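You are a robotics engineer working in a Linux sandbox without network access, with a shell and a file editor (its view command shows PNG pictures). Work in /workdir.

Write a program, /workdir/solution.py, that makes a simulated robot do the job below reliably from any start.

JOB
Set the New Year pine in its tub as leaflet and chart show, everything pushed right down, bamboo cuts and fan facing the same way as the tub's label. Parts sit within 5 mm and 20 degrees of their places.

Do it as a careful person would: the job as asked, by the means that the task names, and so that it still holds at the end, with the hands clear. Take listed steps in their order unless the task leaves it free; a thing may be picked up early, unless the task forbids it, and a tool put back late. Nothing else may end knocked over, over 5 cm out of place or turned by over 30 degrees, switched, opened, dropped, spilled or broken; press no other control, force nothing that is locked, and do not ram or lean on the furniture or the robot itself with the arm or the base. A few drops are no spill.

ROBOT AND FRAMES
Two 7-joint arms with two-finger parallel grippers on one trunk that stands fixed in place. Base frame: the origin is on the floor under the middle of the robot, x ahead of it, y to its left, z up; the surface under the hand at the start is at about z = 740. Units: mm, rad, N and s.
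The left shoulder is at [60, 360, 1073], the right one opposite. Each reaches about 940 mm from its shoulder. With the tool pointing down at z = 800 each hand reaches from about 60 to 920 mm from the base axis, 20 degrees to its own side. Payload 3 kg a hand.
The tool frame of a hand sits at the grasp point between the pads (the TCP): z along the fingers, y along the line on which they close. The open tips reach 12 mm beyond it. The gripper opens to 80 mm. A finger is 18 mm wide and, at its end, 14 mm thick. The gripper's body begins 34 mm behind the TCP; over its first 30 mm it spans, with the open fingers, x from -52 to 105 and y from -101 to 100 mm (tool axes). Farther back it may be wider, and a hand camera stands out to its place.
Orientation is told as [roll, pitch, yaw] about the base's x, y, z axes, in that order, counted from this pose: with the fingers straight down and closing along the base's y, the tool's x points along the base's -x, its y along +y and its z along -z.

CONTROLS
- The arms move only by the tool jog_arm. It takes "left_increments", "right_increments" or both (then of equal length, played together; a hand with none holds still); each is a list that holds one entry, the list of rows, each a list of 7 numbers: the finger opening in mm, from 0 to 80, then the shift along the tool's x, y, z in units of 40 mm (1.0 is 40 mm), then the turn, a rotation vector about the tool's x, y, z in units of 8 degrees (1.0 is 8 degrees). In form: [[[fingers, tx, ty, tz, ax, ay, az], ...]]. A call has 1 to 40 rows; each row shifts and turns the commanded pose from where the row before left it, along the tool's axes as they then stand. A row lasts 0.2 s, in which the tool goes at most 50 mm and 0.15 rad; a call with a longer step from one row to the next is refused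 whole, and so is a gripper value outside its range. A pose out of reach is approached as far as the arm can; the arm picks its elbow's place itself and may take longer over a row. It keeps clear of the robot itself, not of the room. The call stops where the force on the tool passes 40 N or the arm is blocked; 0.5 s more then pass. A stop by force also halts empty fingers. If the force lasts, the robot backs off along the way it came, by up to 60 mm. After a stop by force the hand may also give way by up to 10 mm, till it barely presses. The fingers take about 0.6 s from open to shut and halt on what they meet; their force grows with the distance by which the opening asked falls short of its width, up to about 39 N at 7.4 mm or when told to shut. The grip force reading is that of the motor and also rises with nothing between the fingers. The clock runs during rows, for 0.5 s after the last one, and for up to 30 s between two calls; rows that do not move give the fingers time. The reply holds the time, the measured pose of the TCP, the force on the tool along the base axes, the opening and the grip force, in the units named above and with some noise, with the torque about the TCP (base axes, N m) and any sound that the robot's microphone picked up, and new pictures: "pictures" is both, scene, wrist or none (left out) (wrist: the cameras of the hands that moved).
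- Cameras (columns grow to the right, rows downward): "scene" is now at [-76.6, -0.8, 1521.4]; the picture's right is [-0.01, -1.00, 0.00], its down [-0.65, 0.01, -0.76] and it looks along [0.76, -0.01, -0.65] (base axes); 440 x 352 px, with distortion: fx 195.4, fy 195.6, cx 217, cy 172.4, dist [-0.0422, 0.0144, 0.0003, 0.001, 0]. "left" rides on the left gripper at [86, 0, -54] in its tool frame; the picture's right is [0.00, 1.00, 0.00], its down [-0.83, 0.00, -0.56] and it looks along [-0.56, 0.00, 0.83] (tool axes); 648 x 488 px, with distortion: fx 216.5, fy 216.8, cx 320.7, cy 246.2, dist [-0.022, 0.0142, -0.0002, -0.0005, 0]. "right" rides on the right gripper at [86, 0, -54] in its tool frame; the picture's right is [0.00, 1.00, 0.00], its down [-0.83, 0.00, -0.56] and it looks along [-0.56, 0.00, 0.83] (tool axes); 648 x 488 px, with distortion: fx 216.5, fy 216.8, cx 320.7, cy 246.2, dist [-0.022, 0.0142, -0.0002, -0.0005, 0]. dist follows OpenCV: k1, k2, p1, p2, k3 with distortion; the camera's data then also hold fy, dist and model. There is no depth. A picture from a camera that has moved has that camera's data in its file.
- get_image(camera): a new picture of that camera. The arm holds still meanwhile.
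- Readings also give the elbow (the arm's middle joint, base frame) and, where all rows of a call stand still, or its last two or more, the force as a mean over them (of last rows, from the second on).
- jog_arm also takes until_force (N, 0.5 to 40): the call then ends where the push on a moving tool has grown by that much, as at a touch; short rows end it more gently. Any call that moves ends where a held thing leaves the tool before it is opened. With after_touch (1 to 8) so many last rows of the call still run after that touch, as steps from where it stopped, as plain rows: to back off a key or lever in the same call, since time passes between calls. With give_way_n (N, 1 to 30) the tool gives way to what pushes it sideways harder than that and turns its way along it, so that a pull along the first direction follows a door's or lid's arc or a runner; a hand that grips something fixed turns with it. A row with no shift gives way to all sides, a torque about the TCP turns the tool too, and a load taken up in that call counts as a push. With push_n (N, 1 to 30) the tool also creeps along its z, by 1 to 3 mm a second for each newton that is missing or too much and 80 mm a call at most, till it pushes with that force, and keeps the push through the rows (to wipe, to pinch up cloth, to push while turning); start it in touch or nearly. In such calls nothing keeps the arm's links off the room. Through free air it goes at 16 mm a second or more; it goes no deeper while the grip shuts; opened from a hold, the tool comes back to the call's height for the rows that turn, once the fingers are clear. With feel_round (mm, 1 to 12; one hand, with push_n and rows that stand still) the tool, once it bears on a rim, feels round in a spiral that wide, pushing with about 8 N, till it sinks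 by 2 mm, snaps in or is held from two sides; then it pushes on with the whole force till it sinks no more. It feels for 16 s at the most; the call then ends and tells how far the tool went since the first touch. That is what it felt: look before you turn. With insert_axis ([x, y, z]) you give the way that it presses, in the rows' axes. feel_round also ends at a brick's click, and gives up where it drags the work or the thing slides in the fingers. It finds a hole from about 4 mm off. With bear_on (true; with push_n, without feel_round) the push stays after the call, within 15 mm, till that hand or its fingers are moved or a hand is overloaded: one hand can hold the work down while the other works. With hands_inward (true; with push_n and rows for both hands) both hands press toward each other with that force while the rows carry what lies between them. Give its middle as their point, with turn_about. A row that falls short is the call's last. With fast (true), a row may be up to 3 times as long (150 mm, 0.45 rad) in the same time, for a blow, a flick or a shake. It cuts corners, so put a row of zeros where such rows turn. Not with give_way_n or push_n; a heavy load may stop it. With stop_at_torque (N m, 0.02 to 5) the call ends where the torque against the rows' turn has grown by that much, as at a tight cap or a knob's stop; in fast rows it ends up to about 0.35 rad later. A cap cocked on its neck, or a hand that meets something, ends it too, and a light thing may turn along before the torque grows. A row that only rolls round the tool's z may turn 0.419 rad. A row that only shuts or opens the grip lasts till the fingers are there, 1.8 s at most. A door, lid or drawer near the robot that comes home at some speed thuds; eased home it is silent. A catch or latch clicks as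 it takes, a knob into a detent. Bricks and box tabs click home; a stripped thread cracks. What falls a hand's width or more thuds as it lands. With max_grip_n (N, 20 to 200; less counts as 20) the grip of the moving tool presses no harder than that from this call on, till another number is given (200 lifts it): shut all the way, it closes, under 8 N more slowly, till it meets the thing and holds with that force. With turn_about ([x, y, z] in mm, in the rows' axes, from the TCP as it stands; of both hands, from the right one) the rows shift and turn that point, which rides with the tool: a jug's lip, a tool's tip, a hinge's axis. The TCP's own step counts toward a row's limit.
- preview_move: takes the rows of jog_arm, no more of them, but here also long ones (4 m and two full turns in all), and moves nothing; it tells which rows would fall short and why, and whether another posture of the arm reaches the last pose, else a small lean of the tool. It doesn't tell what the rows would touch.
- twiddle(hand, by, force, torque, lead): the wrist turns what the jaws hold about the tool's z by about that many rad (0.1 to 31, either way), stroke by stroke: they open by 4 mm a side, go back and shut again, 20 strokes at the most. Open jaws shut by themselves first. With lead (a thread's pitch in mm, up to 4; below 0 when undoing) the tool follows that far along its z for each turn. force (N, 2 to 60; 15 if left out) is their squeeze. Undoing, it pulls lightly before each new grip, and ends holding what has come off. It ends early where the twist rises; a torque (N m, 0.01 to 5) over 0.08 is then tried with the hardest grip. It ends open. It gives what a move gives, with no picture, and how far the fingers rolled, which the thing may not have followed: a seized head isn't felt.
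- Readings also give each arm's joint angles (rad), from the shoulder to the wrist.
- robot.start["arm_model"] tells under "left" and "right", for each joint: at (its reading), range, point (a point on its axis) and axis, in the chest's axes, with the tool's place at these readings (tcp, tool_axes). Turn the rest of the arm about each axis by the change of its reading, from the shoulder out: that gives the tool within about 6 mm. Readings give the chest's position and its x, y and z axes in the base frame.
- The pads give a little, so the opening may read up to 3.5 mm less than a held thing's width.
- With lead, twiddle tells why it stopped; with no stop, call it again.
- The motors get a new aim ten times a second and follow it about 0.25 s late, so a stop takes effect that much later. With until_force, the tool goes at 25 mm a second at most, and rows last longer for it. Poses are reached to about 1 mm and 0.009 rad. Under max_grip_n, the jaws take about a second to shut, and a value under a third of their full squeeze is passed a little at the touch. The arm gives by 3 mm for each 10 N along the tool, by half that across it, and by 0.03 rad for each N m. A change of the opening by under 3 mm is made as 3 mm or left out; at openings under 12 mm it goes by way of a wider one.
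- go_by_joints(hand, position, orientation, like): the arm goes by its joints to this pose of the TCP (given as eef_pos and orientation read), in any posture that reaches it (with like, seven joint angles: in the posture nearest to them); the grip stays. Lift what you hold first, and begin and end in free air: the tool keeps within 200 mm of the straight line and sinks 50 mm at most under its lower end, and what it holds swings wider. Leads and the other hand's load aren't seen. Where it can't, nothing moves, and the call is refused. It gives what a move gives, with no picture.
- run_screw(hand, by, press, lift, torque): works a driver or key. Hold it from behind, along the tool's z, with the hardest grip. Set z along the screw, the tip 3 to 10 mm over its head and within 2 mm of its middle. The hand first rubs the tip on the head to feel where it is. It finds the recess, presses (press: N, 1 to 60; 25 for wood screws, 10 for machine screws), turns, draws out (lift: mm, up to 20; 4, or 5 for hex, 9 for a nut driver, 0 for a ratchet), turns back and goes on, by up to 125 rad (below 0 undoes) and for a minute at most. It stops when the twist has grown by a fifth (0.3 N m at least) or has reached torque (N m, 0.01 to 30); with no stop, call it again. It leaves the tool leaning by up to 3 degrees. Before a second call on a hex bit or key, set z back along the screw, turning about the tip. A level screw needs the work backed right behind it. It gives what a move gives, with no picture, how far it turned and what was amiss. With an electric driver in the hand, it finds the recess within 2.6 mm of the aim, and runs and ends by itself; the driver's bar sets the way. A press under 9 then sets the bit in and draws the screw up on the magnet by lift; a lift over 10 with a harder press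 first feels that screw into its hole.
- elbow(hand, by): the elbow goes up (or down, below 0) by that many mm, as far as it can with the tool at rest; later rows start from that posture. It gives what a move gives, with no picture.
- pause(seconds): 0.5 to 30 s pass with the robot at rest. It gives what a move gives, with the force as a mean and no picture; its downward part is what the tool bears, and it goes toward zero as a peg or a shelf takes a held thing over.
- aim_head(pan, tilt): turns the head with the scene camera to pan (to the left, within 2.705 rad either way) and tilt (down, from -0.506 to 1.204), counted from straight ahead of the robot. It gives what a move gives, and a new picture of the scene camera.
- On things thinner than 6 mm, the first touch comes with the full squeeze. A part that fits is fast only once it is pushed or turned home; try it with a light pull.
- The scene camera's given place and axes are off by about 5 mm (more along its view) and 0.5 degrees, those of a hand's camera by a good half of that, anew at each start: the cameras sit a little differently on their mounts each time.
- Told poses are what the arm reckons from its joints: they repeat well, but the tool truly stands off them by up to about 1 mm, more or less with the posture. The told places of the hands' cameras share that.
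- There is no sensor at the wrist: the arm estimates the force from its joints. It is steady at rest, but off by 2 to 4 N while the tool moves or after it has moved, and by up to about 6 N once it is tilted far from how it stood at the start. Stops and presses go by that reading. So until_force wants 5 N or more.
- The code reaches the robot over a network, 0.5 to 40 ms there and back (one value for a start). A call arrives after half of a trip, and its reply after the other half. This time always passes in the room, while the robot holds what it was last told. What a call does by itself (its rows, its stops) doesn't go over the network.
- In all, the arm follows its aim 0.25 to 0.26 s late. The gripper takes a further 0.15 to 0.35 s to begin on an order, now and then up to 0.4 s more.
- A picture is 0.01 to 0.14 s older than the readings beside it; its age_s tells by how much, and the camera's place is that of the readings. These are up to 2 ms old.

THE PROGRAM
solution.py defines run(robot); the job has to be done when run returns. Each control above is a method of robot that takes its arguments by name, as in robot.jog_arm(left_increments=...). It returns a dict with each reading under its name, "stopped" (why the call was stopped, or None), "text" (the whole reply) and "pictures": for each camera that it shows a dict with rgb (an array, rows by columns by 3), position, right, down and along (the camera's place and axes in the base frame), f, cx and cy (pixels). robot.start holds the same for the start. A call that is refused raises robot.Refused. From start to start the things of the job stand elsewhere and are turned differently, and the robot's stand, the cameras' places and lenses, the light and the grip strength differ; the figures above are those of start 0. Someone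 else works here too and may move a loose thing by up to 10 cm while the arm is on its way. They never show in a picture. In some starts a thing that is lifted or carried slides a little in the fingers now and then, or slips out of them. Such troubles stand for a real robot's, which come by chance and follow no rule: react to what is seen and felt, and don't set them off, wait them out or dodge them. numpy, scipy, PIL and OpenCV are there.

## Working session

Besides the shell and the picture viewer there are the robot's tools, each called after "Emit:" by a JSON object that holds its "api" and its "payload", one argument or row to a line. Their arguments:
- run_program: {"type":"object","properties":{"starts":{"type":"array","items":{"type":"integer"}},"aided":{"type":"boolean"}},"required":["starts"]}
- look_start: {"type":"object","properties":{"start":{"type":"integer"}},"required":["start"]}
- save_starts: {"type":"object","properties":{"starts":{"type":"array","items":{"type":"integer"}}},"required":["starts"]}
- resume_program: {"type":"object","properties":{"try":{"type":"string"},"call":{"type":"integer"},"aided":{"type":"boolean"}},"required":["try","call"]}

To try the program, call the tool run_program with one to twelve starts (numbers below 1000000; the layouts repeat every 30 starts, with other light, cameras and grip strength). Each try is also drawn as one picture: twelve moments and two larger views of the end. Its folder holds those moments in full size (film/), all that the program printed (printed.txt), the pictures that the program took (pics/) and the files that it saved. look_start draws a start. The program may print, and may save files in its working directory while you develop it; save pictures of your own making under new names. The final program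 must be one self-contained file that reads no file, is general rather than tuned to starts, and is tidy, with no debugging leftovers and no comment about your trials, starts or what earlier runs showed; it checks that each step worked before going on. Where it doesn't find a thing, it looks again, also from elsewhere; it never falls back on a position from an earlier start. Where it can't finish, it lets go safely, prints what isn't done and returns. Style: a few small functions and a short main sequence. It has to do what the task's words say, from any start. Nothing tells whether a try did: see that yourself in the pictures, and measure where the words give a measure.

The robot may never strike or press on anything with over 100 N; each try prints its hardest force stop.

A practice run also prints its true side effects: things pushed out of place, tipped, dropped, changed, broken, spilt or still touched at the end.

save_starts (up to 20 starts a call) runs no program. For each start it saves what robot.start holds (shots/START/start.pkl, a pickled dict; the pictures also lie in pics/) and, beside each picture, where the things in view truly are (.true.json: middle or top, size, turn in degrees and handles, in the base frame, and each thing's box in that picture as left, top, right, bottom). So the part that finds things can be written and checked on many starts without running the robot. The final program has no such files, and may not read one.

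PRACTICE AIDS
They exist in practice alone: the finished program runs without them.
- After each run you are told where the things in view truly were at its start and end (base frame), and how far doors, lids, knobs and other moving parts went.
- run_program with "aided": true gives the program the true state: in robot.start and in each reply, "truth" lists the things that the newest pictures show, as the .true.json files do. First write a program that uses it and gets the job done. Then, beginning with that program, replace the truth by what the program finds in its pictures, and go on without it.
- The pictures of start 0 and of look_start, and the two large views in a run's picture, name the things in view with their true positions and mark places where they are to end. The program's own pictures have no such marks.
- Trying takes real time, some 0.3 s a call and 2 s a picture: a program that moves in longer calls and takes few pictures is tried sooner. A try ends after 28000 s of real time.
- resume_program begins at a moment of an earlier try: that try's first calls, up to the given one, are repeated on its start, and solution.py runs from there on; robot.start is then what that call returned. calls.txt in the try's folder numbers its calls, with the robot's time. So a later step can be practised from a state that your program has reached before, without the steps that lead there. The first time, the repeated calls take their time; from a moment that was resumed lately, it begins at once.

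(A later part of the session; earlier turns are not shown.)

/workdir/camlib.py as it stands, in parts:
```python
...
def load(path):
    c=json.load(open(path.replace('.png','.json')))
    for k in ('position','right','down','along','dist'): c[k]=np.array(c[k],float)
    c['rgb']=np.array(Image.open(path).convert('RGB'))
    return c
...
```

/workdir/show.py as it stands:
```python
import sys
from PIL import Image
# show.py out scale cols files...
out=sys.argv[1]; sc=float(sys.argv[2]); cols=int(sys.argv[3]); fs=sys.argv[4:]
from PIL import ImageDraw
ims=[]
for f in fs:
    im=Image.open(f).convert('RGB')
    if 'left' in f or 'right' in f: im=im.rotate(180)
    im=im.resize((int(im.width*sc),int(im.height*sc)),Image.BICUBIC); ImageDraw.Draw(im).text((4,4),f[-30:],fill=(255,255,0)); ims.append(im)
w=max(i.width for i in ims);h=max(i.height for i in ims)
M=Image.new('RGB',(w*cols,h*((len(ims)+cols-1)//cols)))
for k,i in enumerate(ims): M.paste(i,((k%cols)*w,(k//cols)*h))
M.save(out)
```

Emit:
{"api": "run_program", "payload": {
  "starts": [5,6,7,8,9,10,11,12,13,14],
  "aided": true
}}

```text
start 5: the program ran to its end; ended at 379 s after 178 calls; force stops 0; side effects: none; picture: runs/011_start5/film.png
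truly, at the start (base frame, mm): straw tub middle [701.0, 27.0, 790.0], turned -56.0 degrees; tall bamboo middle [770.0, 360.0, 898.0], turned -90.0 degrees; medium bamboo middle [770.0, 200.0, 873.0], turned -90.0 degrees; short bamboo middle [770.0, 280.0, 850.0], turned -90.0 degrees; pine sprig middle [772.0, -199.0, 851.0], turned -90.0 degrees; pine sprig middle [770.0, -358.0, 851.0], turned -90.0 degrees; gold fan middle [629.0, 220.0, 815.0], turned -90.0 degrees; plum blossom sprig middle [770.0, -280.0, 839.0], turned -90.0 degrees; red berry sprig middle [630.0, -220.0, 829.0], turned -90.0 degrees; purple rosette middle [630.0, -320.0, 796.0], turned -90.0 degrees
truly, at the end (base frame, mm): straw tub middle [701.0, 27.0, 790.0], turned -56.0 degrees; tall bamboo middle [739.0, 53.0, 940.0], turned -59.0 degrees; medium bamboo middle [700.0, 49.0, 915.0], turned -56.0 degrees; short bamboo middle [720.0, 18.0, 892.0], turned -55.0 degrees; pine sprig middle [751.0, -7.0, 892.0], turned -39.0 degrees; pine sprig middle [684.0, 88.0, 892.0], turned -65.0 degrees; gold fan middle [687.0, 18.0, 857.0], turned -56.0 degrees; plum blossom sprig middle [651.0, 54.0, 882.0], turned -54.0 degrees; red berry sprig middle [706.0, -32.0, 871.0], turned -49.0 degrees; purple rosette middle [653.0, -4.0, 838.0], turned -61.0 degrees
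[646.7  51.6 951.8] e [ 0.2 -0.1 16.4] r [-0.2  0.  -0.1] F [0.5 0.5 2.3] g 33.8 19.6 q [ 1.3  0.6 -0.7  1.9  1.5  0.4 -1.3] stopped in row 13 (right hand): the force on the tool changed by as much as was asked; the commanded pose now 
   DEPTH plum blossom sprig (0, 0) e [ 0.9 -0.  -7.1] foot [  0.4  -0.3 -50.2]
   INHAND down plum blossom sprig [ 0.8  0.4 -0.3] tilt 0 yaw -54.0 foot [790.0, 973.0] tub (array([701.,  27., 840.]), 34.0)
175 grip r 50.9 0.0 [0.5 0.6 1.9] 
176 off r [619.2  24.7 997.4] e [-0.6  0.7 -0.4] r [-0.3  0.  -0. ] F [0.8 0.7 0.1] g 50.9 0.0 q [ 1.4  0.4 -0.7  2.   1.3  0.3 -1.2] 
177 away r [ 571.   -26.6 1059.8] e [-0.2 -0.2 -0.2] r [-0.2 -0.2 -0.1] F [0.4 0.9 1.3] g 50.9 0.1 q [ 1.6  0.  -0.9  2.3  0.8  0.2 -0.9] 
   END plum blossom sprig [ 2.3 -0.5 42. ] yaw 2.0 tilt 2 [789.0, 974.0] (array([701.,  27., 840.]), 34.0)
178 park r [ 450.2 -330.6 1168.4] e [ 0.2 -0.6 -1.6] r [ 0.4 -0.4 -0.1] F [-0.1  1.8  1.3] g 50.9 0.0 q [ 0.5 -0.9 -0.4  2.7 -0.4  0.9  0.1]

start 6: the program ran to its end; ended at 390 s after 185 calls; force stops 0; side effects: none; picture: runs/011_start6/film.png
truly, at the start (base frame, mm): straw tub middle [724.0, -18.0, 790.0], turned -59.0 degrees; tall bamboo middle [770.0, 360.0, 898.0], turned -90.0 degrees; medium bamboo middle [770.0, 200.0, 873.0], turned -90.0 degrees; short bamboo middle [770.0, 280.0, 850.0], turned -90.0 degrees; pine sprig middle [772.0, -199.0, 851.0], turned -90.0 degrees; pine sprig middle [770.0, -358.0, 851.0], turned -90.0 degrees; gold fan middle [629.0, 220.0, 815.0], turned -90.0 degrees; plum blossom sprig middle [770.0, -280.0, 839.0], turned -90.0 degrees; red berry sprig middle [630.0, -220.0, 829.0], turned -90.0 degrees; purple rosette middle [630.0, -320.0, 796.0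], turned -90.0 degrees
truly, at the end (base frame, mm): straw tub middle [724.0, -18.0, 790.0], turned -59.0 degrees; tall bamboo middle [763.0, 5.0, 940.0], turned -59.0 degrees; medium bamboo middle [725.0, 5.0, 915.0], turned -48.0 degrees; short bamboo middle [743.0, -28.0, 892.0], turned -57.0 degrees; pine sprig middle [771.0, -54.0, 893.0], turned -42.0 degrees; pine sprig middle [710.0, 43.0, 892.0], turned -67.0 degrees; gold fan middle [711.0, -25.0, 857.0], turned -59.0 degrees; plum blossom sprig middle [672.0, 14.0, 882.0], turned -52.0 degrees; red berry sprig middle [727.0, -77.0, 871.0], turned -50.0 degrees; purple rosette middle [675.0, -47.0, 838.0], turned -64.0 degrees
 949.8] e [ 0.2 -0.5 17. ] r [-0.  -0.1 -0.1] F [ 0.7 -1.3 -1.3] g 34.0 29.7 q [ 2.7 -0.9 -2.1  1.9 -1.5  0.3  0.7] stopped in row 14 (right hand): the force on the tool changed by as much as was asked; the commanded pose now 
   DEPTH plum blossom sprig (0, 0) e [-0.3  1.3 -6.8] foot [  0.1   0.2 -50.6]
   INHAND down plum blossom sprig [-0.1 -0.5  1.7] tilt 1 yaw -52.0 foot [790.0, 973.0] tub (array([724., -18., 840.]), 31.0)
182 grip r 51.2 0.0 [ 0.2 -1.4 -1.9] 
183 off r [642.8 -13.8 994.9] e [-0.1  0.  -0.9] r [ 0.2 -0.1 -0.2] F [-0.6 -1.1 -1.9] g 51.2 0.0 q [ 2.5 -0.8 -2.   2.  -1.4  0.3  0.7] 
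184 away r [ 592.3  -61.5 1059.8] e [ 0.6  0.  -0.2] r [-0.3  0.2  0.1] F [-1.2  0.4 -1.9] g 51.2 0.1 q [ 2.1 -0.7 -1.6  2.2 -1.2  0.4  0.5] 
   END plum blossom sprig [-1.2  1.8 42. ] yaw 7.0 tilt 2 [789.0, 974.0] (array([724., -18., 840.]), 31.0)
185 park r [ 449.2 -330.8 1169.1] e [-0.8 -0.8 -0.9] r [ 0.2 -0.2 -0.1] F [-0.6  0.3 -0.2] g 51.2 0.0 q [ 1.1 -1.2 -0.7  2.6 -0.9  1.2  0.5]

start 7: the program ran to its end; ended at 379 s after 178 calls; force stops 0; side effects: none; picture: runs/011_start7/film.png
truly, at the start (base frame, mm): straw tub middle [695.0, -21.0, 790.0], turned -98.0 degrees; tall bamboo middle [770.0, 360.0, 898.0], turned -90.0 degrees; medium bamboo middle [770.0, 200.0, 873.0], turned -90.0 degrees; short bamboo middle [770.0, 280.0, 850.0], turned -90.0 degrees; pine sprig middle [772.0, -198.0, 851.0], turned -90.0 degrees; pine sprig middle [770.0, -358.0, 851.0], turned -90.0 degrees; gold fan middle [629.0, 220.0, 815.0], turned -90.0 degrees; plum blossom sprig middle [770.0, -280.0, 839.0], turned -90.0 degrees; red berry sprig middle [630.0, -220.0, 829.0], turned -90.0 degrees; purple rosette middle [630.0, -320.0, 796.0], turned -90.0 degrees
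truly, at the end (base frame, mm): straw tub middle [695.0, -21.0, 790.0], turned -98.0 degrees; tall bamboo middle [740.0, -27.0, 940.0], turned -99.0 degrees; medium bamboo middle [709.0, -4.0, 915.0], turned -97.0 degrees; short bamboo middle [704.0, -41.0, 892.0], turned -98.0 degrees; pine sprig middle [709.0, -80.0, 893.0], turned -81.0 degrees; pine sprig middle [723.0, 31.0, 893.0], turned -107.0 degrees; gold fan middle [678.0, -19.0, 857.0], turned -98.0 degrees; plum blossom sprig middle [674.0, 34.0, 882.0], turned -91.0 degrees; red berry sprig middle [660.0, -69.0, 871.0], turned -88.0 degrees; purple rosette middle [638.0, -13.0, 838.0], turned -103.0 degrees
 951.2] e [-0.1 -0.2 16.4] r [-0.   0.  -0.1] F [-2.8  0.   3.8] g 34.0 42.0 q [-0.1  0.7  0.9  1.8 -1.6  0.7  1.6] stopped in row 13 (right hand): the force on the tool changed by as much as was asked; the commanded pose now 
   DEPTH plum blossom sprig (0, 0) e [-0.3  1.4 -6.9] foot [ -0.8   0.5 -49.9]
   INHAND down plum blossom sprig [ 0.6 -0.1 -0.7] tilt 0 yaw -91.0 foot [790.0, 973.0] tub (array([695., -21., 840.]), -8.0)
175 grip r 50.8 0.1 [-2.7  0.2  2.6] 
176 off r [633.3  32.5 997. ] e [ 0.3 -0.1 -0.2] r [ 0.1 -0.1 -0.1] F [-0.9  1.3  0.8] g 50.8 0.0 q [-0.2  0.5  0.9  1.9 -1.4  0.7  1.6] 
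177 away r [ 564.7   27.5 1060.3] e [ 1.5 -0.2  0.3] r [ 0.2  0.2 -0. ] F [-1.6  0.4  2.2] g 50.8 0.0 q [-0.4  0.2  1.2  2.1 -1.2  0.6  1.5] 
   END plum blossom sprig [-0.5 -0.4 42. ] yaw 7.0 tilt 0 [790.0, 973.0] (array([695., -21., 840.]), -8.0)
178 park r [ 449.8 -329.1 1169.8] e [-0.2  0.9 -0.2] r [ 0.2 -0.3  0.2] F [-0.3  2.9  2.7] g 50.8 0.0 q [ 0.1 -0.8 -0.   2.7  0.1  0.8 -0.3]

start 8: the program ran to its end; ended at 384 s after 177 calls; force stops 0; side effects: none; picture: runs/011_start8/film.png
truly, at the start (base frame, mm): straw tub middle [736.0, -19.0, 790.0], turned -123.0 degrees; tall bamboo middle [770.0, 360.0, 898.0], turned -90.0 degrees; medium bamboo middle [770.0, 200.0, 873.0], turned -90.0 degrees; short bamboo middle [770.0, 280.0, 850.0], turned -90.0 degrees; pine sprig middle [772.0, -199.0, 851.0], turned -90.0 degrees; pine sprig middle [770.0, -358.0, 851.0], turned -90.0 degrees; gold fan middle [629.0, 220.0, 815.0], turned -90.0 degrees; plum blossom sprig middle [770.0, -280.0, 839.0], turned -90.0 degrees; red berry sprig middle [630.0, -220.0, 829.0], turned -90.0 degrees; purple rosette middle [630.0, -320.0, 796.0], turned -90.0 degrees
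truly, at the end (base frame, mm): straw tub middle [736.0, -19.0, 790.0], turned -123.0 degrees; tall bamboo middle [775.0, -43.0, 940.0], turned -124.0 degrees; medium bamboo middle [756.0, -9.0, 915.0], turned -123.0 degrees; short bamboo middle [736.0, -40.0, 892.0], turned -123.0 degrees; pine sprig middle [724.0, -77.0, 893.0], turned -107.0 degrees; pine sprig middle [784.0, 18.0, 893.0], turned -132.0 degrees; gold fan middle [721.0, -9.0, 857.0], turned -123.0 degrees; plum blossom sprig middle [739.0, 40.0, 882.0], turned -116.0 degrees; red berry sprig middle [685.0, -45.0, 872.0], turned -113.0 degrees; purple rosette middle [689.0, 12.0, 838.0], turned -128.0 degrees
  40.5 950.4] e [ 0.2 -0.1 16.8] r [-0.   0.1 -0. ] F [2.9 1.  0.2] g 33.9 37.6 q [-1.9 -0.9  2.3  1.5  0.   0.6  1.1] stopped in row 14 (right hand): the force on the tool changed by as much as was asked; the commanded pose now 
   DEPTH plum blossom sprig (0, 0) e [ 0.3 -0.7 -7.6] foot [ -0.1   0.1 -49.8]
   INHAND down plum blossom sprig [-0.1  0.1  0.1] tilt 0 yaw -116.0 foot [790.0, 973.0] tub (array([736., -19., 840.]), -33.0)
174 grip r 50.9 0.0 [ 2.8  1.  -0.5] 
175 off r [702.   53.2 996.5] e [-0.2 -1.   0.2] r [0.1 0.  0.2] F [ 2.9  0.7 -1.2] g 50.9 0.1 q [-1.8 -0.8  2.2  1.6 -0.   0.6  1.1] 
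176 away r [ 637.9   79.8 1059.3] e [ 1.1  0.5 -0.7] r [ 0.1  0.1 -0.3] F [ 3.6  0.1 -2.4] g 50.9 0.2 q [-1.6 -0.7  2.1  1.7 -0.1  0.7  1.2] 
   END plum blossom sprig [-1.8  0.1 42. ] yaw 7.0 tilt 1 [790.0, 973.0] (array([736., -19., 840.]), -33.0)
177 park r [ 450.5 -328.8 1170.9] e [0.5 1.2 0.9] r [-0.2 -0.1  0. ] F [ 1.8  0.1 -1.3] g 50.9 0.1 q [ 0.  -0.8  0.   2.7  0.1  0.9 -0.3]

start 9: the program ran to its end; ended at 374 s after 179 calls; force stops 0; side effects: none; picture: runs/011_start9/film.png
truly, at the start (base frame, mm): straw tub middle [768.0, -19.0, 790.0], turned -60.0 degrees; tall bamboo middle [770.0, 360.0, 898.0], turned -90.0 degrees; medium bamboo middle [770.0, 200.0, 873.0], turned -90.0 degrees; short bamboo middle [770.0, 280.0, 850.0], turned -90.0 degrees; pine sprig middle [772.0, -199.0, 851.0], turned -90.0 degrees; pine sprig middle [770.0, -358.0, 851.0], turned -90.0 degrees; gold fan middle [629.0, 220.0, 815.0], turned -90.0 degrees; plum blossom sprig middle [770.0, -280.0, 839.0], turned -90.0 degrees; red berry sprig middle [630.0, -220.0, 829.0], turned -90.0 degrees; purple rosette middle [630.0, -320.0, 796.0], turned -90.0 degrees
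truly, at the end (base frame, mm): straw tub middle [768.0, -19.0, 790.0], turned -60.0 degrees; tall bamboo middle [807.0, 4.0, 940.0], turned -62.0 degrees; medium bamboo middle [768.0, 3.0, 915.0], turned -60.0 degrees; short bamboo middle [788.0, -30.0, 892.0], turned -60.0 degrees; pine sprig middle [814.0, -62.0, 892.0], turned -44.0 degrees; pine sprig middle [755.0, 39.0, 893.0], turned -69.0 degrees; gold fan middle [754.0, -26.0, 857.0], turned -60.0 degrees; plum blossom sprig middle [717.0, 13.0, 881.0], turned -53.0 degrees; red berry sprig middle [769.0, -79.0, 871.0], turned -52.0 degrees; purple rosette middle [718.0, -47.0, 838.0], turned -69.0 degrees
  11.5 950.7] e [-0.1  1.  16.8] r [-0.   0.1  0.1] F [ 1.  -0.3  2.1] g 33.8 37.0 q [ 2.7 -1.  -2.1  1.7 -1.4  0.4  0.6] stopped in row 13 (right hand): the force on the tool changed by as much as was asked; the commanded pose now 
   DEPTH plum blossom sprig (0, 0) e [-0.   0.6 -6.4] foot [  0.3   0.9 -50.1]
   INHAND down plum blossom sprig [ 0.5 -0.4 -0.2] tilt 0 yaw -53.0 foot [790.0, 973.0] tub (array([768., -19., 840.]), 30.0)
176 grip r 50.8 0.1 [ 0.6 -0.2  1.2] 
177 off r [685.1 -14.7 996.3] e [-1.  -0.4 -0.3] r [-0.   0.1 -0.2] F [0.8 1.5 0.1] g 50.8 0.0 q [ 2.6 -0.8 -2.   1.9 -1.3  0.4  0.6] 
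178 away r [ 634.3  -61.2 1059.6] e [ 0.2 -0.1 -0.4] r [-0.   0.  -0.1] F [0.9 0.8 0.1] g 50.8 0.1 q [ 2.2 -0.7 -1.7  2.1 -1.2  0.4  0.5] 
   END plum blossom sprig [-0.8  1.  41. ] yaw 7.0 tilt 0 [790.0, 973.0] (array([768., -19., 840.]), 30.0)
179 park r [ 451.1 -331.5 1170.2] e [ 1.1 -1.5  0.2] r [ 0.3 -0.4  0.1] F [-1.4  0.5  0.2] g 50.8 0.0 q [ 1.1 -1.2 -0.7  2.6 -0.9  1.2  0.5]

start 10: the program ran to its end; ended at 400 s after 178 calls; force stops 0; side effects: none; picture: runs/011_start10/film.png
truly, at the start (base frame, mm): straw tub middle [770.0, -3.0, 790.0], turned -120.0 degrees; tall bamboo middle [770.0, 360.0, 898.0], turned -90.0 degrees; medium bamboo middle [770.0, 200.0, 873.0], turned -90.0 degrees; short bamboo middle [770.0, 280.0, 850.0], turned -90.0 degrees; pine sprig middle [772.0, -198.0, 851.0], turned -90.0 degrees; pine sprig middle [770.0, -358.0, 851.0], turned -90.0 degrees; gold fan middle [629.0, 220.0, 815.0], turned -90.0 degrees; plum blossom sprig middle [770.0, -280.0, 839.0], turned -90.0 degrees; red berry sprig middle [630.0, -220.0, 829.0], turned -90.0 degrees; purple rosette middle [630.0, -320.0, 796.0], turned -90.0 degrees
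truly, at the end (base frame, mm): straw tub middle [770.0, -3.0, 790.0], turned -120.0 degrees; tall bamboo middle [810.0, -25.0, 940.0], turned -120.0 degrees; medium bamboo middle [790.0, 7.0, 915.0], turned -120.0 degrees; short bamboo middle [771.0, -25.0, 892.0], turned -119.0 degrees; pine sprig middle [762.0, -63.0, 893.0], turned -104.0 degrees; pine sprig middle [816.0, 42.0, 892.0], turned -128.0 degrees; gold fan middle [756.0, 6.0, 857.0], turned -120.0 degrees; plum blossom sprig middle [772.0, 57.0, 881.0], turned -113.0 degrees; red berry sprig middle [720.0, -34.0, 871.0], turned -110.0 degrees; purple rosette middle [721.0, 24.0, 838.0], turned -125.0 degrees
0.8] e [-0.1  0.  16.8] r [ 0.2  0.2 -0. ] F [-1.1 -0.2  0.4] g 34.3 23.6 q [ 0.6  0.8 -0.   1.2 -0.8  0.8  1.4] stopped in row 14 (right hand): the force on the tool changed by as much as was asked; the commanded pose now 
   DEPTH plum blossom sprig (0, 0) e [-0.2  0.1 -6.9] foot [ -0.7   0.4 -50.3]
   INHAND down plum blossom sprig [-1.1  0.3 -0.3] tilt 0 yaw -113.0 foot [790.0, 973.0] tub (array([770.,  -3., 840.]), -30.0)
175 grip r 51.1 0.0 [-1.1 -0.1 -0.4] 
176 off r [734.3  69.6 996.7] e [-0.   0.9  0. ] r [ 0.1 -0.  -0.2] F [-0.6 -0.5 -0.3] g 51.1 0.0 q [ 0.7  0.7 -0.   1.4 -0.8  0.8  1.5] 
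177 away r [ 668.4   89.5 1059.5] e [ 0.7 -0.8 -0.5] r [-0.3  0.2 -0.1] F [-0.8  0.1 -1. ] g 51.1 0.0 q [ 0.7  0.5  0.   1.5 -0.8  0.9  1.5] 
   END plum blossom sprig [ 0.2  1.  41. ] yaw 7.0 tilt 0 [790.0, 973.0] (array([770.,  -3., 840.]), -30.0)
178 park r [ 450.  -329.4 1168.2] e [ 0.   0.6 -1.8] r [ 0.3 -0.2  0.4] F [-0.6 -0.2  0.6] g 51.1 0.0 q [ 0.6 -0.9 -0.4  2.6 -0.4  0.9  0.1]

start 11: the program ran to its end; ended at 370 s after 176 calls; force stops 0; side effects: none; picture: runs/011_start11/film.png
truly, at the start (base frame, mm): straw tub middle [735.0, -50.0, 790.0], turned -75.0 degrees; tall bamboo middle [770.0, 360.0, 898.0], turned -90.0 degrees; medium bamboo middle [770.0, 200.0, 873.0], turned -90.0 degrees; short bamboo middle [770.0, 280.0, 850.0], turned -90.0 degrees; pine sprig middle [772.0, -198.0, 851.0], turned -90.0 degrees; pine sprig middle [770.0, -358.0, 851.0], turned -90.0 degrees; gold fan middle [629.0, 220.0, 815.0], turned -90.0 degrees; plum blossom sprig middle [770.0, -280.0, 839.0], turned -90.0 degrees; red berry sprig middle [630.0, -220.0, 829.0], turned -90.0 degrees; purple rosette middle [630.0, -320.0, 796.0], turned -90.0 degrees
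truly, at the end (base frame, mm): straw tub middle [735.0, -50.0, 790.0], turned -75.0 degrees; tall bamboo middle [778.0, -38.0, 940.0], turned -76.0 degrees; medium bamboo middle [741.0, -28.0, 915.0], turned -74.0 degrees; short bamboo middle [751.0, -64.0, 892.0], turned -74.0 degrees; pine sprig middle [771.0, -98.0, 892.0], turned -58.0 degrees; pine sprig middle [739.0, 13.0, 892.0], turned -83.0 degrees; gold fan middle [720.0, -54.0, 857.0], turned -75.0 degrees; plum blossom sprig middle [695.0, -5.0, 882.0], turned -68.0 degrees; red berry sprig middle [721.0, -108.0, 871.0], turned -65.0 degrees; purple rosette middle [680.0, -65.0, 838.0], turned -80.0 degrees
 950.4] e [-0.3  0.2 16.4] r [ 0.1  0.  -0. ] F [-2.5 -1.5  2.5] g 34.0 24.2 q [ 2.7 -0.9 -2.1  1.8 -1.6  0.5  1.1] stopped in row 13 (right hand): the force on the tool changed by as much as was asked; the commanded pose now 
   DEPTH plum blossom sprig (0, 0) e [ 0.1 -0.  -7.1] foot [ -0.5  -0.3 -50.4]
   INHAND down plum blossom sprig [-0.6 -0.   0.1] tilt 0 yaw -68.0 foot [790.0, 973.0] tub (array([735., -50., 840.]), 15.0)
173 grip r 51.1 0.0 [-2.4 -1.4  1.4] 
174 off r [658.4 -25.5 995.9] e [-0.2 -0.4 -0.4] r [ 0.  -0.1 -0.1] F [-1.3 -0.1  0.5] g 51.1 0.1 q [ 2.5 -0.8 -2.   2.  -1.6  0.5  1.1] 
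175 away r [ 596.3  -56.8 1059.5] e [ 0.   0.1 -0.5] r [-0.1 -0.1  0.3] F [-1.6 -1.5 -0.8] g 51.1 0.0 q [ 2.2 -0.6 -1.6  2.2 -1.4  0.4  1. ] 
   END plum blossom sprig [ 0.5  2.  42. ] yaw 7.0 tilt 2 [789.0, 974.0] (array([735., -50., 840.]), 15.0)
176 park r [ 449.8 -330.7 1169.1] e [-0.2 -0.7 -0.9] r [ 0.4 -0.2  0.1] F [-1.4 -0.7  0.2] g 51.1 0.1 q [ 1.1 -1.2 -0.8  2.6 -0.9  1.2  0.5]

start 12: the program ran to its end; ended at 404 s after 198 calls; force stops 0; side effects: none; picture: runs/011_start12/film.png
truly, at the start (base frame, mm): straw tub middle [760.0, -3.0, 790.0], turned -96.0 degrees; tall bamboo middle [770.0, 360.0, 898.0], turned -90.0 degrees; medium bamboo middle [770.0, 200.0, 873.0], turned -90.0 degrees; short bamboo middle [770.0, 280.0, 850.0], turned -90.0 degrees; pine sprig middle [772.0, -199.0, 851.0], turned -90.0 degrees; pine sprig middle [770.0, -358.0, 851.0], turned -90.0 degrees; gold fan middle [629.0, 220.0, 815.0], turned -90.0 degrees; plum blossom sprig middle [770.0, -280.0, 839.0], turned -90.0 degrees; red berry sprig middle [630.0, -220.0, 829.0], turned -90.0 degrees; purple rosette middle [630.0, -320.0, 796.0], turned -90.0 degrees
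truly, at the end (base frame, mm): straw tub middle [760.0, -3.0, 790.0], turned -96.0 degrees; tall bamboo middle [806.0, -7.0, 940.0], turned -97.0 degrees; medium bamboo middle [774.0, 15.0, 915.0], turned -96.0 degrees; short bamboo middle [770.0, -22.0, 892.0], turned -96.0 degrees; pine sprig middle [772.0, -65.0, 893.0], turned -79.0 degrees; pine sprig middle [787.0, 54.0, 892.0], turned -96.0 degrees; gold fan middle [743.0, -2.0, 857.0], turned -96.0 degrees; plum blossom sprig middle [737.0, 51.0, 881.0], turned -96.0 degrees; red berry sprig middle [727.0, -52.0, 871.0], turned -86.0 degrees; purple rosette middle [704.0, 3.0, 838.0], turned -101.0 degrees
0.6 950.5] e [-0.9  0.5 17. ] r [-0.3  0.3  0. ] F [ 1.8  0.3 -0.7] g 33.6 22.0 q [-0.1  0.9  0.8  1.5 -1.5  0.7  1.4] stopped in row 14 (right hand): the force on the tool changed by as much as was asked; the commanded pose now 
   DEPTH plum blossom sprig (0, 0) e [ 0.4 -1.4 -7.5] foot [ -1.1  -0.6 -49.5]
   INHAND down plum blossom sprig [ 1.8 -0.1  1. ] tilt 0 yaw -96.0 foot [790.0, 973.0] tub (array([760.,  -3., 840.]), -6.0)
195 grip r 50.6 0.0 [ 1.6 -0.4 -1.1] 
196 off r [696.2  45.9 995.4] e [-0.  -0.5 -0.7] r [ 0.2  0.  -0. ] F [ 2.4  1.1 -1.3] g 50.6 0.1 q [-0.1  0.7  0.9  1.7 -1.4  0.7  1.4] 
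197 away r [ 627.    39.7 1059.9] e [ 0.4  0.6 -0.1] r [-0.1 -0.3 -0. ] F [ 2.7  0.8 -0.3] g 50.6 0.0 q [-0.3  0.5  1.1  1.9 -1.3  0.7  1.4] 
   END plum blossom sprig [-0.6 -0.6 41. ] yaw 0.0 tilt 0 [790.0, 973.0] (array([760.,  -3., 840.]), -6.0)
198 park r [ 449.6 -329.9 1171.4] e [-0.4  0.1  1.4] r [0.1 0.  0.2] F [ 1.7 -1.   1. ] g 50.6 0.1 q [-0.1 -0.8  0.1  2.6  0.3  0.9 -0.4]

start 13: the program ran to its end; ended at 283 s after 158 calls; force stops 0; side effects: kd pine2 is still touched; kd fan is still touched; picture: runs/011_start13/film.png
truly, at the start (base frame, mm): straw tub middle [717.0, -18.0, 790.0], turned -101.0 degrees; tall bamboo middle [770.0, 360.0, 898.0], turned -90.0 degrees; medium bamboo middle [770.0, 200.0, 873.0], turned -90.0 degrees; short bamboo middle [770.0, 280.0, 850.0], turned -90.0 degrees; pine sprig middle [772.0, -199.0, 851.0], turned -90.0 degrees; pine sprig middle [770.0, -358.0, 851.0], turned -90.0 degrees; gold fan middle [629.0, 220.0, 815.0], turned -90.0 degrees; plum blossom sprig middle [770.0, -280.0, 839.0], turned -90.0 degrees; red berry sprig middle [630.0, -220.0, 829.0], turned -90.0 degrees; purple rosette middle [630.0, -320.0, 796.0], turned -90.0 degrees
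truly, at the end (base frame, mm): straw tub middle [962.0, -80.0, 790.0], turned -118.0 degrees; tall bamboo middle [1003.0, -102.0, 940.0], turned -120.0 degrees; medium bamboo middle [981.0, -69.0, 915.0], turned -116.0 degrees; short bamboo middle [963.0, -102.0, 892.0], turned -118.0 degrees; pine sprig middle [951.0, -138.0, 892.0], turned -103.0 degrees; pine sprig middle [918.0, -54.0, 892.0], turned -101.0 degrees; gold fan middle [893.0, -52.0, 919.0], turned -101.0 degrees; plum blossom sprig middle [770.0, -280.0, 839.0], turned -90.0 degrees; red berry sprig middle [630.0, -220.0, 829.0], turned -90.0 degrees; purple rosette middle [630.0, -320.0, 796.0], turned -90.0 degrees; planting chart middle [1072.0, -264.0, 873.0], turned -119.0 degrees; new year pine leaflet middle [1067.0, 222.0, 873.0], turned -102.0 degrees
., -80., 840.]), -28.0)
154 up l [886.1 -51.1 931.6] e [ 0.   0.  -0.2] r [0. 0. 0.] F [-5.6  4.7  0.7] g 11.3 27.2 q [-2.6 -1.4  2.8  0.5  0.   0.5  0.4] 
   INHAND up gold fan [ 0.9  0.6 -5.6] tilt 1 yaw -101.0 foot [852.0, 986.0] tub (array([962., -80., 840.]), -28.0)
155 near l [886.2 -50.9 931.6] e [-50.   19.9   4.9] r [-0.7  0.  -0.1] F [-5.2  5.1  0.8] g 11.3 26.9 q [-2.6 -1.4  2.8  0.5  0.   0.5  0.4] 
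157 enter l [886.2 -50.9 931.7] e [-50.   19.   14.1] r [-0.4 -0.   0.1] F [-4.5  5.2  0.4] g 11.3 27.1 q [-2.6 -1.4  2.8  0.5  0.   0.5  0.4] 
   DEPTH gold fan (-5, 0) e [ 50.  -19.  -11.9] foot [-49.9  18.4  12. ]
   INHAND down gold fan [ 0.8  0.4 -5.7] tilt 1 yaw -101.0 foot [851.0, 986.0] tub (array([962., -80., 840.]), -28.0)
158 up l [886.2 -50.9 931.7] e [0. 0. 0.] r [0. 0. 0.] F [-4.5  5.2  0.4] g 11.3 26.7 q [-2.6 -1.4  2.8  0.5  0.   0.5  0.4] 
   INHAND up gold fan [ 0.8  0.4 -5.7] tilt 1 yaw -101.0 foot [851.0, 986.0] tub (array([962., -80., 840.]), -28.0)
MISSED

start 14: the program ran to its end; ended at 372 s after 178 calls; force stops 0; side effects: none; picture: runs/011_start14/film.png
truly, at the start (base frame, mm): straw tub middle [703.0, -1.0, 790.0], turned -85.0 degrees; tall bamboo middle [770.0, 360.0, 898.0], turned -90.0 degrees; medium bamboo middle [770.0, 200.0, 873.0], turned -90.0 degrees; short bamboo middle [770.0, 280.0, 850.0], turned -90.0 degrees; pine sprig middle [772.0, -199.0, 851.0], turned -90.0 degrees; pine sprig middle [770.0, -358.0, 851.0], turned -90.0 degrees; gold fan middle [629.0, 220.0, 815.0], turned -90.0 degrees; plum blossom sprig middle [770.0, -280.0, 839.0], turned -90.0 degrees; red berry sprig middle [630.0, -220.0, 829.0], turned -90.0 degrees; purple rosette middle [630.0, -320.0, 796.0], turned -90.0 degrees
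truly, at the end (base frame, mm): straw tub middle [703.0, -1.0, 790.0], turned -85.0 degrees; tall bamboo middle [748.0, 3.0, 940.0], turned -85.0 degrees; medium bamboo middle [713.0, 19.0, 915.0], turned -85.0 degrees; short bamboo middle [716.0, -18.0, 892.0], turned -84.0 degrees; pine sprig middle [727.0, -59.0, 892.0], turned -68.0 degrees; pine sprig middle [718.0, 62.0, 893.0], turned -93.0 degrees; gold fan middle [687.0, -3.0, 857.0], turned -85.0 degrees; plum blossom sprig middle [670.0, 49.0, 881.0], turned -79.0 degrees; red berry sprig middle [678.0, -56.0, 871.0], turned -75.0 degrees; purple rosette middle [646.0, -5.0, 838.0], turned -90.0 degrees
 49.6 950.6] e [ 1.2  0.1 16.7] r [ 0.5 -0.1 -0.1] F [ 0.2 -0.7  0.1] g 34.1 23.1 q [ 0.8  0.5 -0.2  1.9 -0.7  0.1  1. ] stopped in row 14 (right hand): the force on the tool changed by as much as was asked; the commanded pose now 
   DEPTH plum blossom sprig (0, 0) e [ 0.2 -0.1 -6.6] foot [  0.7   1.6 -50.7]
   INHAND down plum blossom sprig [-2.4 -0.7  0.9] tilt 1 yaw -79.0 foot [790.0, 973.0] tub (array([703.,  -1., 840.]), 5.0)
175 grip r 51.1 0.1 [ 0.2 -0.6 -0.4] 
176 off r [634.   38.2 996. ] e [-0.2 -0.1 -0.5] r [-0.2  0.1  0. ] F [ 0.2 -1.6 -0.3] g 51.1 0.1 q [ 0.8  0.4 -0.2  2.  -0.8  0.2  1. ] 
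177 away r [ 567.4   17.9 1059.8] e [ 0.1  0.  -0.2] r [-0.1 -0.  -0.1] F [-0.1 -0.8 -0.6] g 51.1 0.0 q [ 0.8  0.1 -0.2  2.2 -0.8  0.3  1. ] 
   END plum blossom sprig [-0.6  0.6 41. ] yaw 6.0 tilt 0 [790.0, 973.0] (array([703.,  -1., 840.]), 5.0)
178 park r [ 450.2 -330.5 1169.5] e [ 0.2 -0.5 -0.5] r [0.5 0.  0.4] F [ 0.5 -0.5 -0.3] g 51.1 0.0 q [ 0.7 -0.9 -0.5  2.6 -0.5  0.9  0.2]
```

```bash
cd /workdir; for s in 5 6 7 8 9 10 11 12 13 14; do echo "#### $s" $(grep -c DEPTH runs/011_start$s/printed.txt); grep -E "LOST|MOVED|SOUND|REFUSED|left the" runs/011_start$s/printed.txt | cut -c1-150; done; sed -n '/===== pineL left/,$p' runs/011_start13/printed.txt | cut -c1-175 | head -60 | tail -36
```

```text
#### 5 10
#### 6 10
53 out l [768.  202.2 994.4] e [1.1 1.1 1.9] r [-0.2 -0.3 -0. ] F [-3.  -0.9  1.5] g 0.0 23.2 q [-0.1  0.4  0.3  1.9  0.5  0.1 -0.8] stopped in row 3 
   LOST medium bamboo [773.0, 202.0, 873.0] 2 -79.0 [748.0, 999.0]
#### 7 10
#### 8 10
#### 9 11
#### 10 10
#### 11 10
#### 12 14
97 out r [ 767.5 -355.4  972.6] e [ 0.2  0.2 -0.4] r [ 0.1  0.1 -0.1] F [ 0.7  1.2 -1.9] g 29.4 0.0 q [ 0.3  0.4 -0.2  2.   0.2 -0.   0. ] stopped in 
   LOST pineL [771.0, -357.0, 851.0] 2 -81.0 [747.0, 954.0]
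#### 13 17
104 out l [ 659.4   -5.  1026.1] e [-0.5  0.7 -3. ] r [ 0.   0.  -0.1] F [ 2.   0.6 -0.6] g 28.8 0.0 q [ 0.5  0.3  0.2  2.1  0.5 -0.  -0.5] stopped in
   LOST pineL [665.0, -5.0, 893.0] 3 -83.0 [789.0, 996.0]
#### 14 10
117 hover l [692.9 -11.8 939.4] e [-2.5  1.9 -0.2] r [ 0.   0.1 -0. ] F [-5.8  2.   2.6] g 11.3 27.2 q [-1.5 -1.2  1.9  1.8  1.6  0.4 -0.5] 
   INHAND hover gold fan [ 1.2  0.2 -0.4] tilt 1 yaw -101.0 foot [865.0, 1000.0] tub (array([775., -28., 840.]), -15.0)
118 near l [754.  -22.7 922.1] e [0.7 0.1 0.6] r [-0.1  0.1  0. ] F [-3.8  3.7  3. ] g 11.3 26.6 q [-1.7 -1.3  1.9  1.5  1.6  0.5 -0.4] 
119 enter l [753.2 -22.6 913.8] e [-0.2  0.1  5.7] r [ 0.1 -0.   0.2] F [-1.7  2.6  0.5] g 11.3 26.8 q [-1.7 -1.3  2.   1.5  1.6  0.5 -0.4] stopped in row 13 (left hand): the 
   DEPTH gold fan (0, 0) e [-0.6  0.  -7.6] foot [-0.2  0.2 -0.7]
   INHAND down gold fan [0.8 0.9 0.2] tilt 1 yaw -101.0 foot [840.0, 974.0] tub (array([836., -42., 840.]), -19.0)
120 up l [754.3 -23.3 923.6] e [ 1.1 -0.7 -2.9] r [-0.   0.2 -0. ] F [-1.6  1.3 -1.3] g 11.3 26.5 q [-1.7 -1.3  1.9  1.5  1.6  0.5 -0.4] 
   INHAND up gold fan [0.7 0.6 0.4] tilt 1 yaw -101.0 foot [850.0, 984.0] tub (array([836., -42., 840.]), -19.0)
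121 near l [815.7 -35.5 923.5] e [-0.7  0.7  2.3] r [ 0.1 -0.1 -0. ] F [-4.9  4.3  2.1] g 11.3 27.0 q [-1.9 -1.4  1.9  1.2  1.5  0.5 -0.2] 
122 enter l [815.7 -35.6 919.8] e [-0.6  0.7 10.3] r [-0.1  0.   0. ] F [-1.1  1.9  1.2] g 11.3 27.0 q [-1.9 -1.4  1.9  1.2  1.5  0.5 -0.2] stopped in row 10 (left hand): the 
   DEPTH gold fan (2, 0) e [ 0.6 -0.8 -9.3] foot [-0.6  0.6  5.6]
   INHAND down gold fan [ 0.4 -0.2 -5.8] tilt 2 yaw -101.0 foot [840.0, 974.0] tub (array([896., -59., 840.]), -23.0)
123 up l [816.7 -36.1 922.9] e [ 1.  -0.5 -3.3] r [ 0.1  0.2 -0.1] F [-1.1  2.5 -2.4] g 11.3 27.5 q [-1.9 -1.4  1.9  1.2  1.5  0.5 -0.2] 
   INHAND up gold fan [ 0.4  0.3 -5.9] tilt 2 yaw -101.0 foot [843.0, 978.0] tub (array([897., -59., 840.]), -23.0)
124 near l [874.4 -51.4 927.9] e [0.4 0.1 1. ] r [0.1 0.1 0. ] F [-2.9  4.1 -0.6] g 11.3 27.5 q [-2.2 -1.6  1.8  0.7  1.3  0.6  0.1] 
125 enter l [874.5 -50.9 925.7] e [ 0.4  0.6 11.8] r [-0.1 -0.  -0. ] F [-3.9  5.1 -0.4] g 11.3 26.8 q [-2.2 -1.6  1.8  0.7  1.3  0.6  0.1] stopped in row 7 (left hand): the f
   DEPTH gold fan (-2, 0) e [-0.3 -0.1 -8. ] foot [0.5 0.6 5.8]
   INHAND down gold fan [ 0.6  0.2 -5.7] tilt 2 yaw -101.0 foot [846.0, 980.0] tub (array([952., -78., 840.]), -27.0)
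126 up l [874.5 -51.4 930.1] e [ 0.  -0.5 -1.8] r [0.  0.2 0. ] F [-3.8  4.  -1.9] g 11.3 27.5 q [-2.2 -1.6  1.8  0.7  1.3  0.6  0.1] 
   INHAND up gold fan [ 0.5  0.7 -6.1] tilt 1 yaw -101.0 foot [850.0, 985.0] tub (array([952., -78., 840.]), -27.0)
127 near l [882.5 -53.9 930.3] e [-49.1  14.3   3.2] r [ 0.3 -0.1  0.3] F [-1.4  4.2 -1.9] g 11.3 26.7 q [-2.4 -1.5  2.1  0.4  0.9  0.6  0.3] 
129 enter l [883.8 -53.5 930.5] e [-47.6  15.1  14.2] r [-0.4 -0.3  0.1] F [-3.7  4.2 -1.1] g 11.3 26.7 q [-2.5 -1.4  2.7  0.5  0.2  0.5  0.4] 
   DEPTH gold fan (0, 2) e [ 48.9 -14.7 -10.2] foot [-47.2  14.5  10.5]
   INHAND down gold fan [ 1.1  0.8 -5.6] tilt 1 yaw -101.0 foot [851.0, 985.0] tub (array([962., -81., 840.]), -27.0)
130 up l [883.8 -53.4 931. ] e [ 0.   0.1 -1. ] r [ 0.  -0.  -0.1] F [-1.1  2.8 -2.5] g 11.3 26.9 q [-2.5 -1.4  2.7  0.6  0.2  0.5  0.4] 
   INHAND up gold fan [ 0.1  0.6 -6. ] tilt 1 yaw -101.0 foot [851.0, 986.0] tub (array([962., -81., 840.]), -27.0)
131 near l [884.6 -53.  931.7] e [-56.3  22.    6.3] r [-0.1 -0.3  0.3] F [-3.2  3.3 -3.1] g 11.3 26.7 q [-2.5 -1.4  2.7  0.5  0.2  0.5  0.4] 
133 enter l [884.7 -53.  932. ] e [-55.8  21.8  14.3] r [ 0.1  0.3 -0.1] F [-3.6  3.9 -1.7] g 11.3 26.7 q [-2.6 -1.4  2.8  0.5  0.   0.5  0.4] 
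   DEPTH gold fan (0, -2) e [ 55.9 -21.8 -13.3] foot [-56.3  21.9  13.6]
   INHAND down gold fan [ 0.4  0.2 -6. ] tilt 1 yaw -101.0 foot [852.0, 986.0] tub (array([962., -80., 840.]), -27.0)
134 up l [884.6 -53.5 932. ] e [-0.1 -0.5  1.6] r [-0.  -0.1 -0. ] F [-4.   4.  -0.7] g 11.3 26.7 q [-2.6 -1.4  2.8  0.5  0.   0.5  0.4] 
   INHAND up gold fan [ 0.4  0.7 -6. ] tilt 1 yaw -101.0 foot [852.0, 986.0] tub (array([962., -80., 840.]), -27.0)
135 near l [884.6 -53.5 932. ] e [-60.3  16.2   5. ] r [-0.1 -0.1  0.2] F [-3.9  4.1 -1.3] g 11.3 26.9 q [-2.6 -1.4  2.8  0.5  0.   0.6  0.4] 
137 enter l [884.8 -53.1 931.9] e [-60.   16.5  13.9] r [-0.  -0.1  0. ] F [-4.2  4.3 -0.6] g 11.3 27.2 q [-2.6 -1.4  2.8  0.4  0.   0.6  0.4] 
   DEPTH gold fan (3, 3) e [ 60.2 -16.1 -12. ] foot [-59.9  16.5  11.9]
   INHAND down gold fan [ 0.2  0.3 -5.9] tilt 1 yaw -101.0 foot [852.0, 986.0] tub (array([962., -80., 840.]), -27.0)
```

View /workdir/runs/011_start13/film.png

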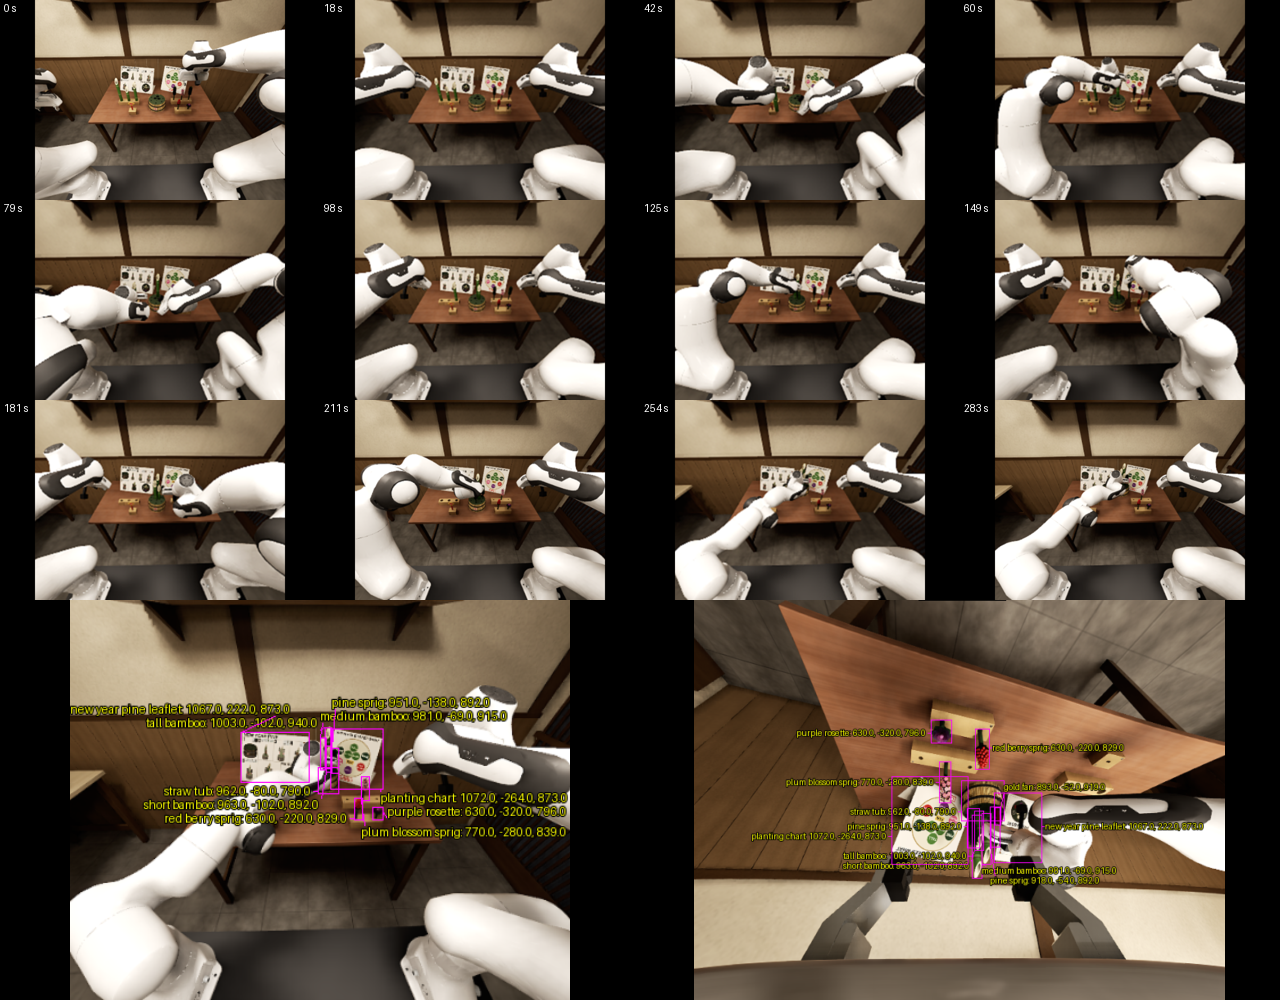

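```bash
cd /workdir
cat > dev/scan.py <<'EOF'
import sys,re,numpy as np
for f in sys.argv[1:]:
    out=[];cur=[];tubs=[]
    for l in open(f):
        if l.startswith('====='): cur=[]; out.append((l[6:].strip(),cur))
        m=re.match(r'\s+INHAND (\w+) .*?\[(.*?)\] tilt (\d+).*tub \(array\(\[(.*?)\]\), (.*)\)',l)
        if m:
            if m[1] in('gripped','station','watch','pre','hover'): cur.append((m[1],np.array(m[2].split(),float),int(m[3])))
            t=(m[4].replace(' ',''),m[5])
            if not tubs or tubs[-1]!=t: tubs.append(t)
    print(f[5:-12],tubs[:4])
    for n,c in out:
        for a,b in zip(c,c[1:]):
            if np.abs(a[1]-b[1]).max()>2.2: print('   ',n,a,b)
EOF
python dev/scan.py runs/01[01]_start*/printed.txt; grep -h END runs/01[01]_start*/printed.txt | python -c "
import sys,re,numpy as np,collections
D=collections.defaultdict(list)
for l in sys.stdin:
    m=re.match(r'\s+END (.*?) \[(.*?)\] yaw (\S+) tilt (\d+)',l); D[m[1]].append(np.hypot(*np.array(m[2].split(),float)[:2]).round(1))
for k,v in D.items(): print(k,*v)"
```

```text
010_start1 [('700.,25.,840.', '1.0')]
010_start2 [('755.,-22.,840.', '-31.0')]
    pineR right ('watch', array([-0.9,  2.6,  1. ]), 1) ('pre', array([-0.9,  0.3,  0.6]), 2)
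    gold fan left ('gripped', array([0.6, 0.2, 0.3]), 1) ('station', array([ 104.2,   69.5, -131.5]), 1)
010_start3 [('739.,-30.,840.', '11.0')]
010_start4 [('757.,31.,840.', '10.0')]
011_start10 [('770.,-3.,840.', '-30.0')]
011_start11 [('735.,-50.,840.', '15.0')]
011_start12 [('760.,-3.,840.', '-6.0')]
    pineL left ('gripped', array([ 2.2, -3.7,  1. ]), 1) ('station', array([ 1.1, -1.4,  1. ]), 1)
011_start13 [('717.,-18.,840.', '-11.0'), ('775.,-28.,840.', '-15.0'), ('836.,-42.,840.', '-19.0'), ('896.,-59.,840.', '-23.0')]
011_start14 [('703.,-1.,840.', '5.0')]
    pineR right ('gripped', array([0.2, 1.2, 1.4]), 2) ('station', array([ 0.9, -1.5,  1.6]), 1)
    purple rosette right ('gripped', array([-0.5, -0.8,  1.2]), 1) ('station', array([ 0.1, -2. , -1.2]), 0)
011_start5 [('701.,27.,840.', '34.0')]
    pineR right ('gripped', array([-1.1,  1.3,  1.8]), 2) ('station', array([-1.2, -1.9,  1. ]), 2)
    pineR right ('watch', array([-2.2, -1.9,  2. ]), 2) ('pre', array([-0.5,  0.5,  1.1]), 1)
    gold fan left ('gripped', array([-0.2, -1.1, -0.7]), 1) ('station', array([-0.5, -0.8, -4.1]), 1)
011_start6 [('724.,-18.,840.', '31.0')]
    short bamboo left ('gripped', array([ 0.5, -0.4,  0.4]), 0) ('station', array([ 0.7,  0.5, -4.2]), 0)
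011_start7 [('695.,-21.,840.', '-8.0')]
011_start8 [('736.,-19.,840.', '-33.0')]
011_start9 [('768.,-19.,840.', '30.0')]
    red berry sprig right ('gripped', array([ 0.3, -0.5,  0.1]), 0) ('station', array([ 0.2, -0.5, -3.3]), 1)
tall bamboo 0.8 0.5 0.8 1.3 1.0 1.4 0.9 0.3 0.8 0.3 0.8 0.7 1.2 0.8
short bamboo 0.9 1.6 0.6 0.6 0.5 1.3 1.2 0.9 1.1 1.6 1.1 0.5 1.5 0.5
medium bamboo 0.7 0.1 0.5 0.5 0.9 0.4 0.7 0.3 0.6 0.7 0.5 0.7 1.0
pineR 5.0 6.0 5.0 5.1 4.9 1.8 5.3 1.2 4.6 5.2 4.1 5.0 1.3
pineL 1.0 1.1 0.8 3.1 0.9 0.9 2.1 3.3 1.0 0.2 3.1 1.0 0.3 2.2 1.5 0.9 0.9 1.3 0.7 3.2 4.6 2.5 2.8 0.5 4.0
gold fan 1.0 0.8 1.0 0.5 1.3 1.1 0.7 1.4 1.2 2.1 1.0
purple rosette 0.0 0.7 1.1 1.0 0.3 1.5 1.6 1.0 1.5 0.5 1.5
red berry sprig 3.1 0.5 0.2 0.6 0.4 1.0 0.9 0.2 1.1 2.5 1.3
plum blossom sprig 2.7 2.3 1.0 2.1 0.8 0.8 2.4 2.2 0.6 1.8 1.3
```

```bash
cd /workdir; cat > dev/data.py <<'EOF'
import sys,pickle,glob,numpy as np
sys.path.insert(0,'/workdir')
from camlib import load
from scipy.spatial.transform import Rotation as Rot
def entries(run,tag=None,part=None):
    out=[]
    for e in pickle.load(open(f'{run}/log.pkl','rb')):
        if (tag is None or e['tag'] in tag.split()) and (part is None or part in e['part']):
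            f=glob.glob(f"{run}/pics/{e['n']:03d}_{e['side']}.png")
            if f: out.append({**e,'file':f[0]})
    return out
def pose(e,side): return np.array(e[side+'_eef_pos']),Rot.from_euler('xyz',e[side+'_orientation']).as_matrix()@np.diag([-1.,1,-1])
if __name__=='__main__':
    print(*[e['file'] for e in entries(sys.argv[1],sys.argv[2],sys.argv[3] if len(sys.argv)>3 else None)])
EOF
R=runs/011_start5; python show.py v.png 0.98 3 $(python dev/data.py $R "station watch prehover" tall) $(python dev/data.py $R "station watch prehover" pineR) $(python dev/data.py $R "station watch prehover" fan)
```

```text
(no output)
```

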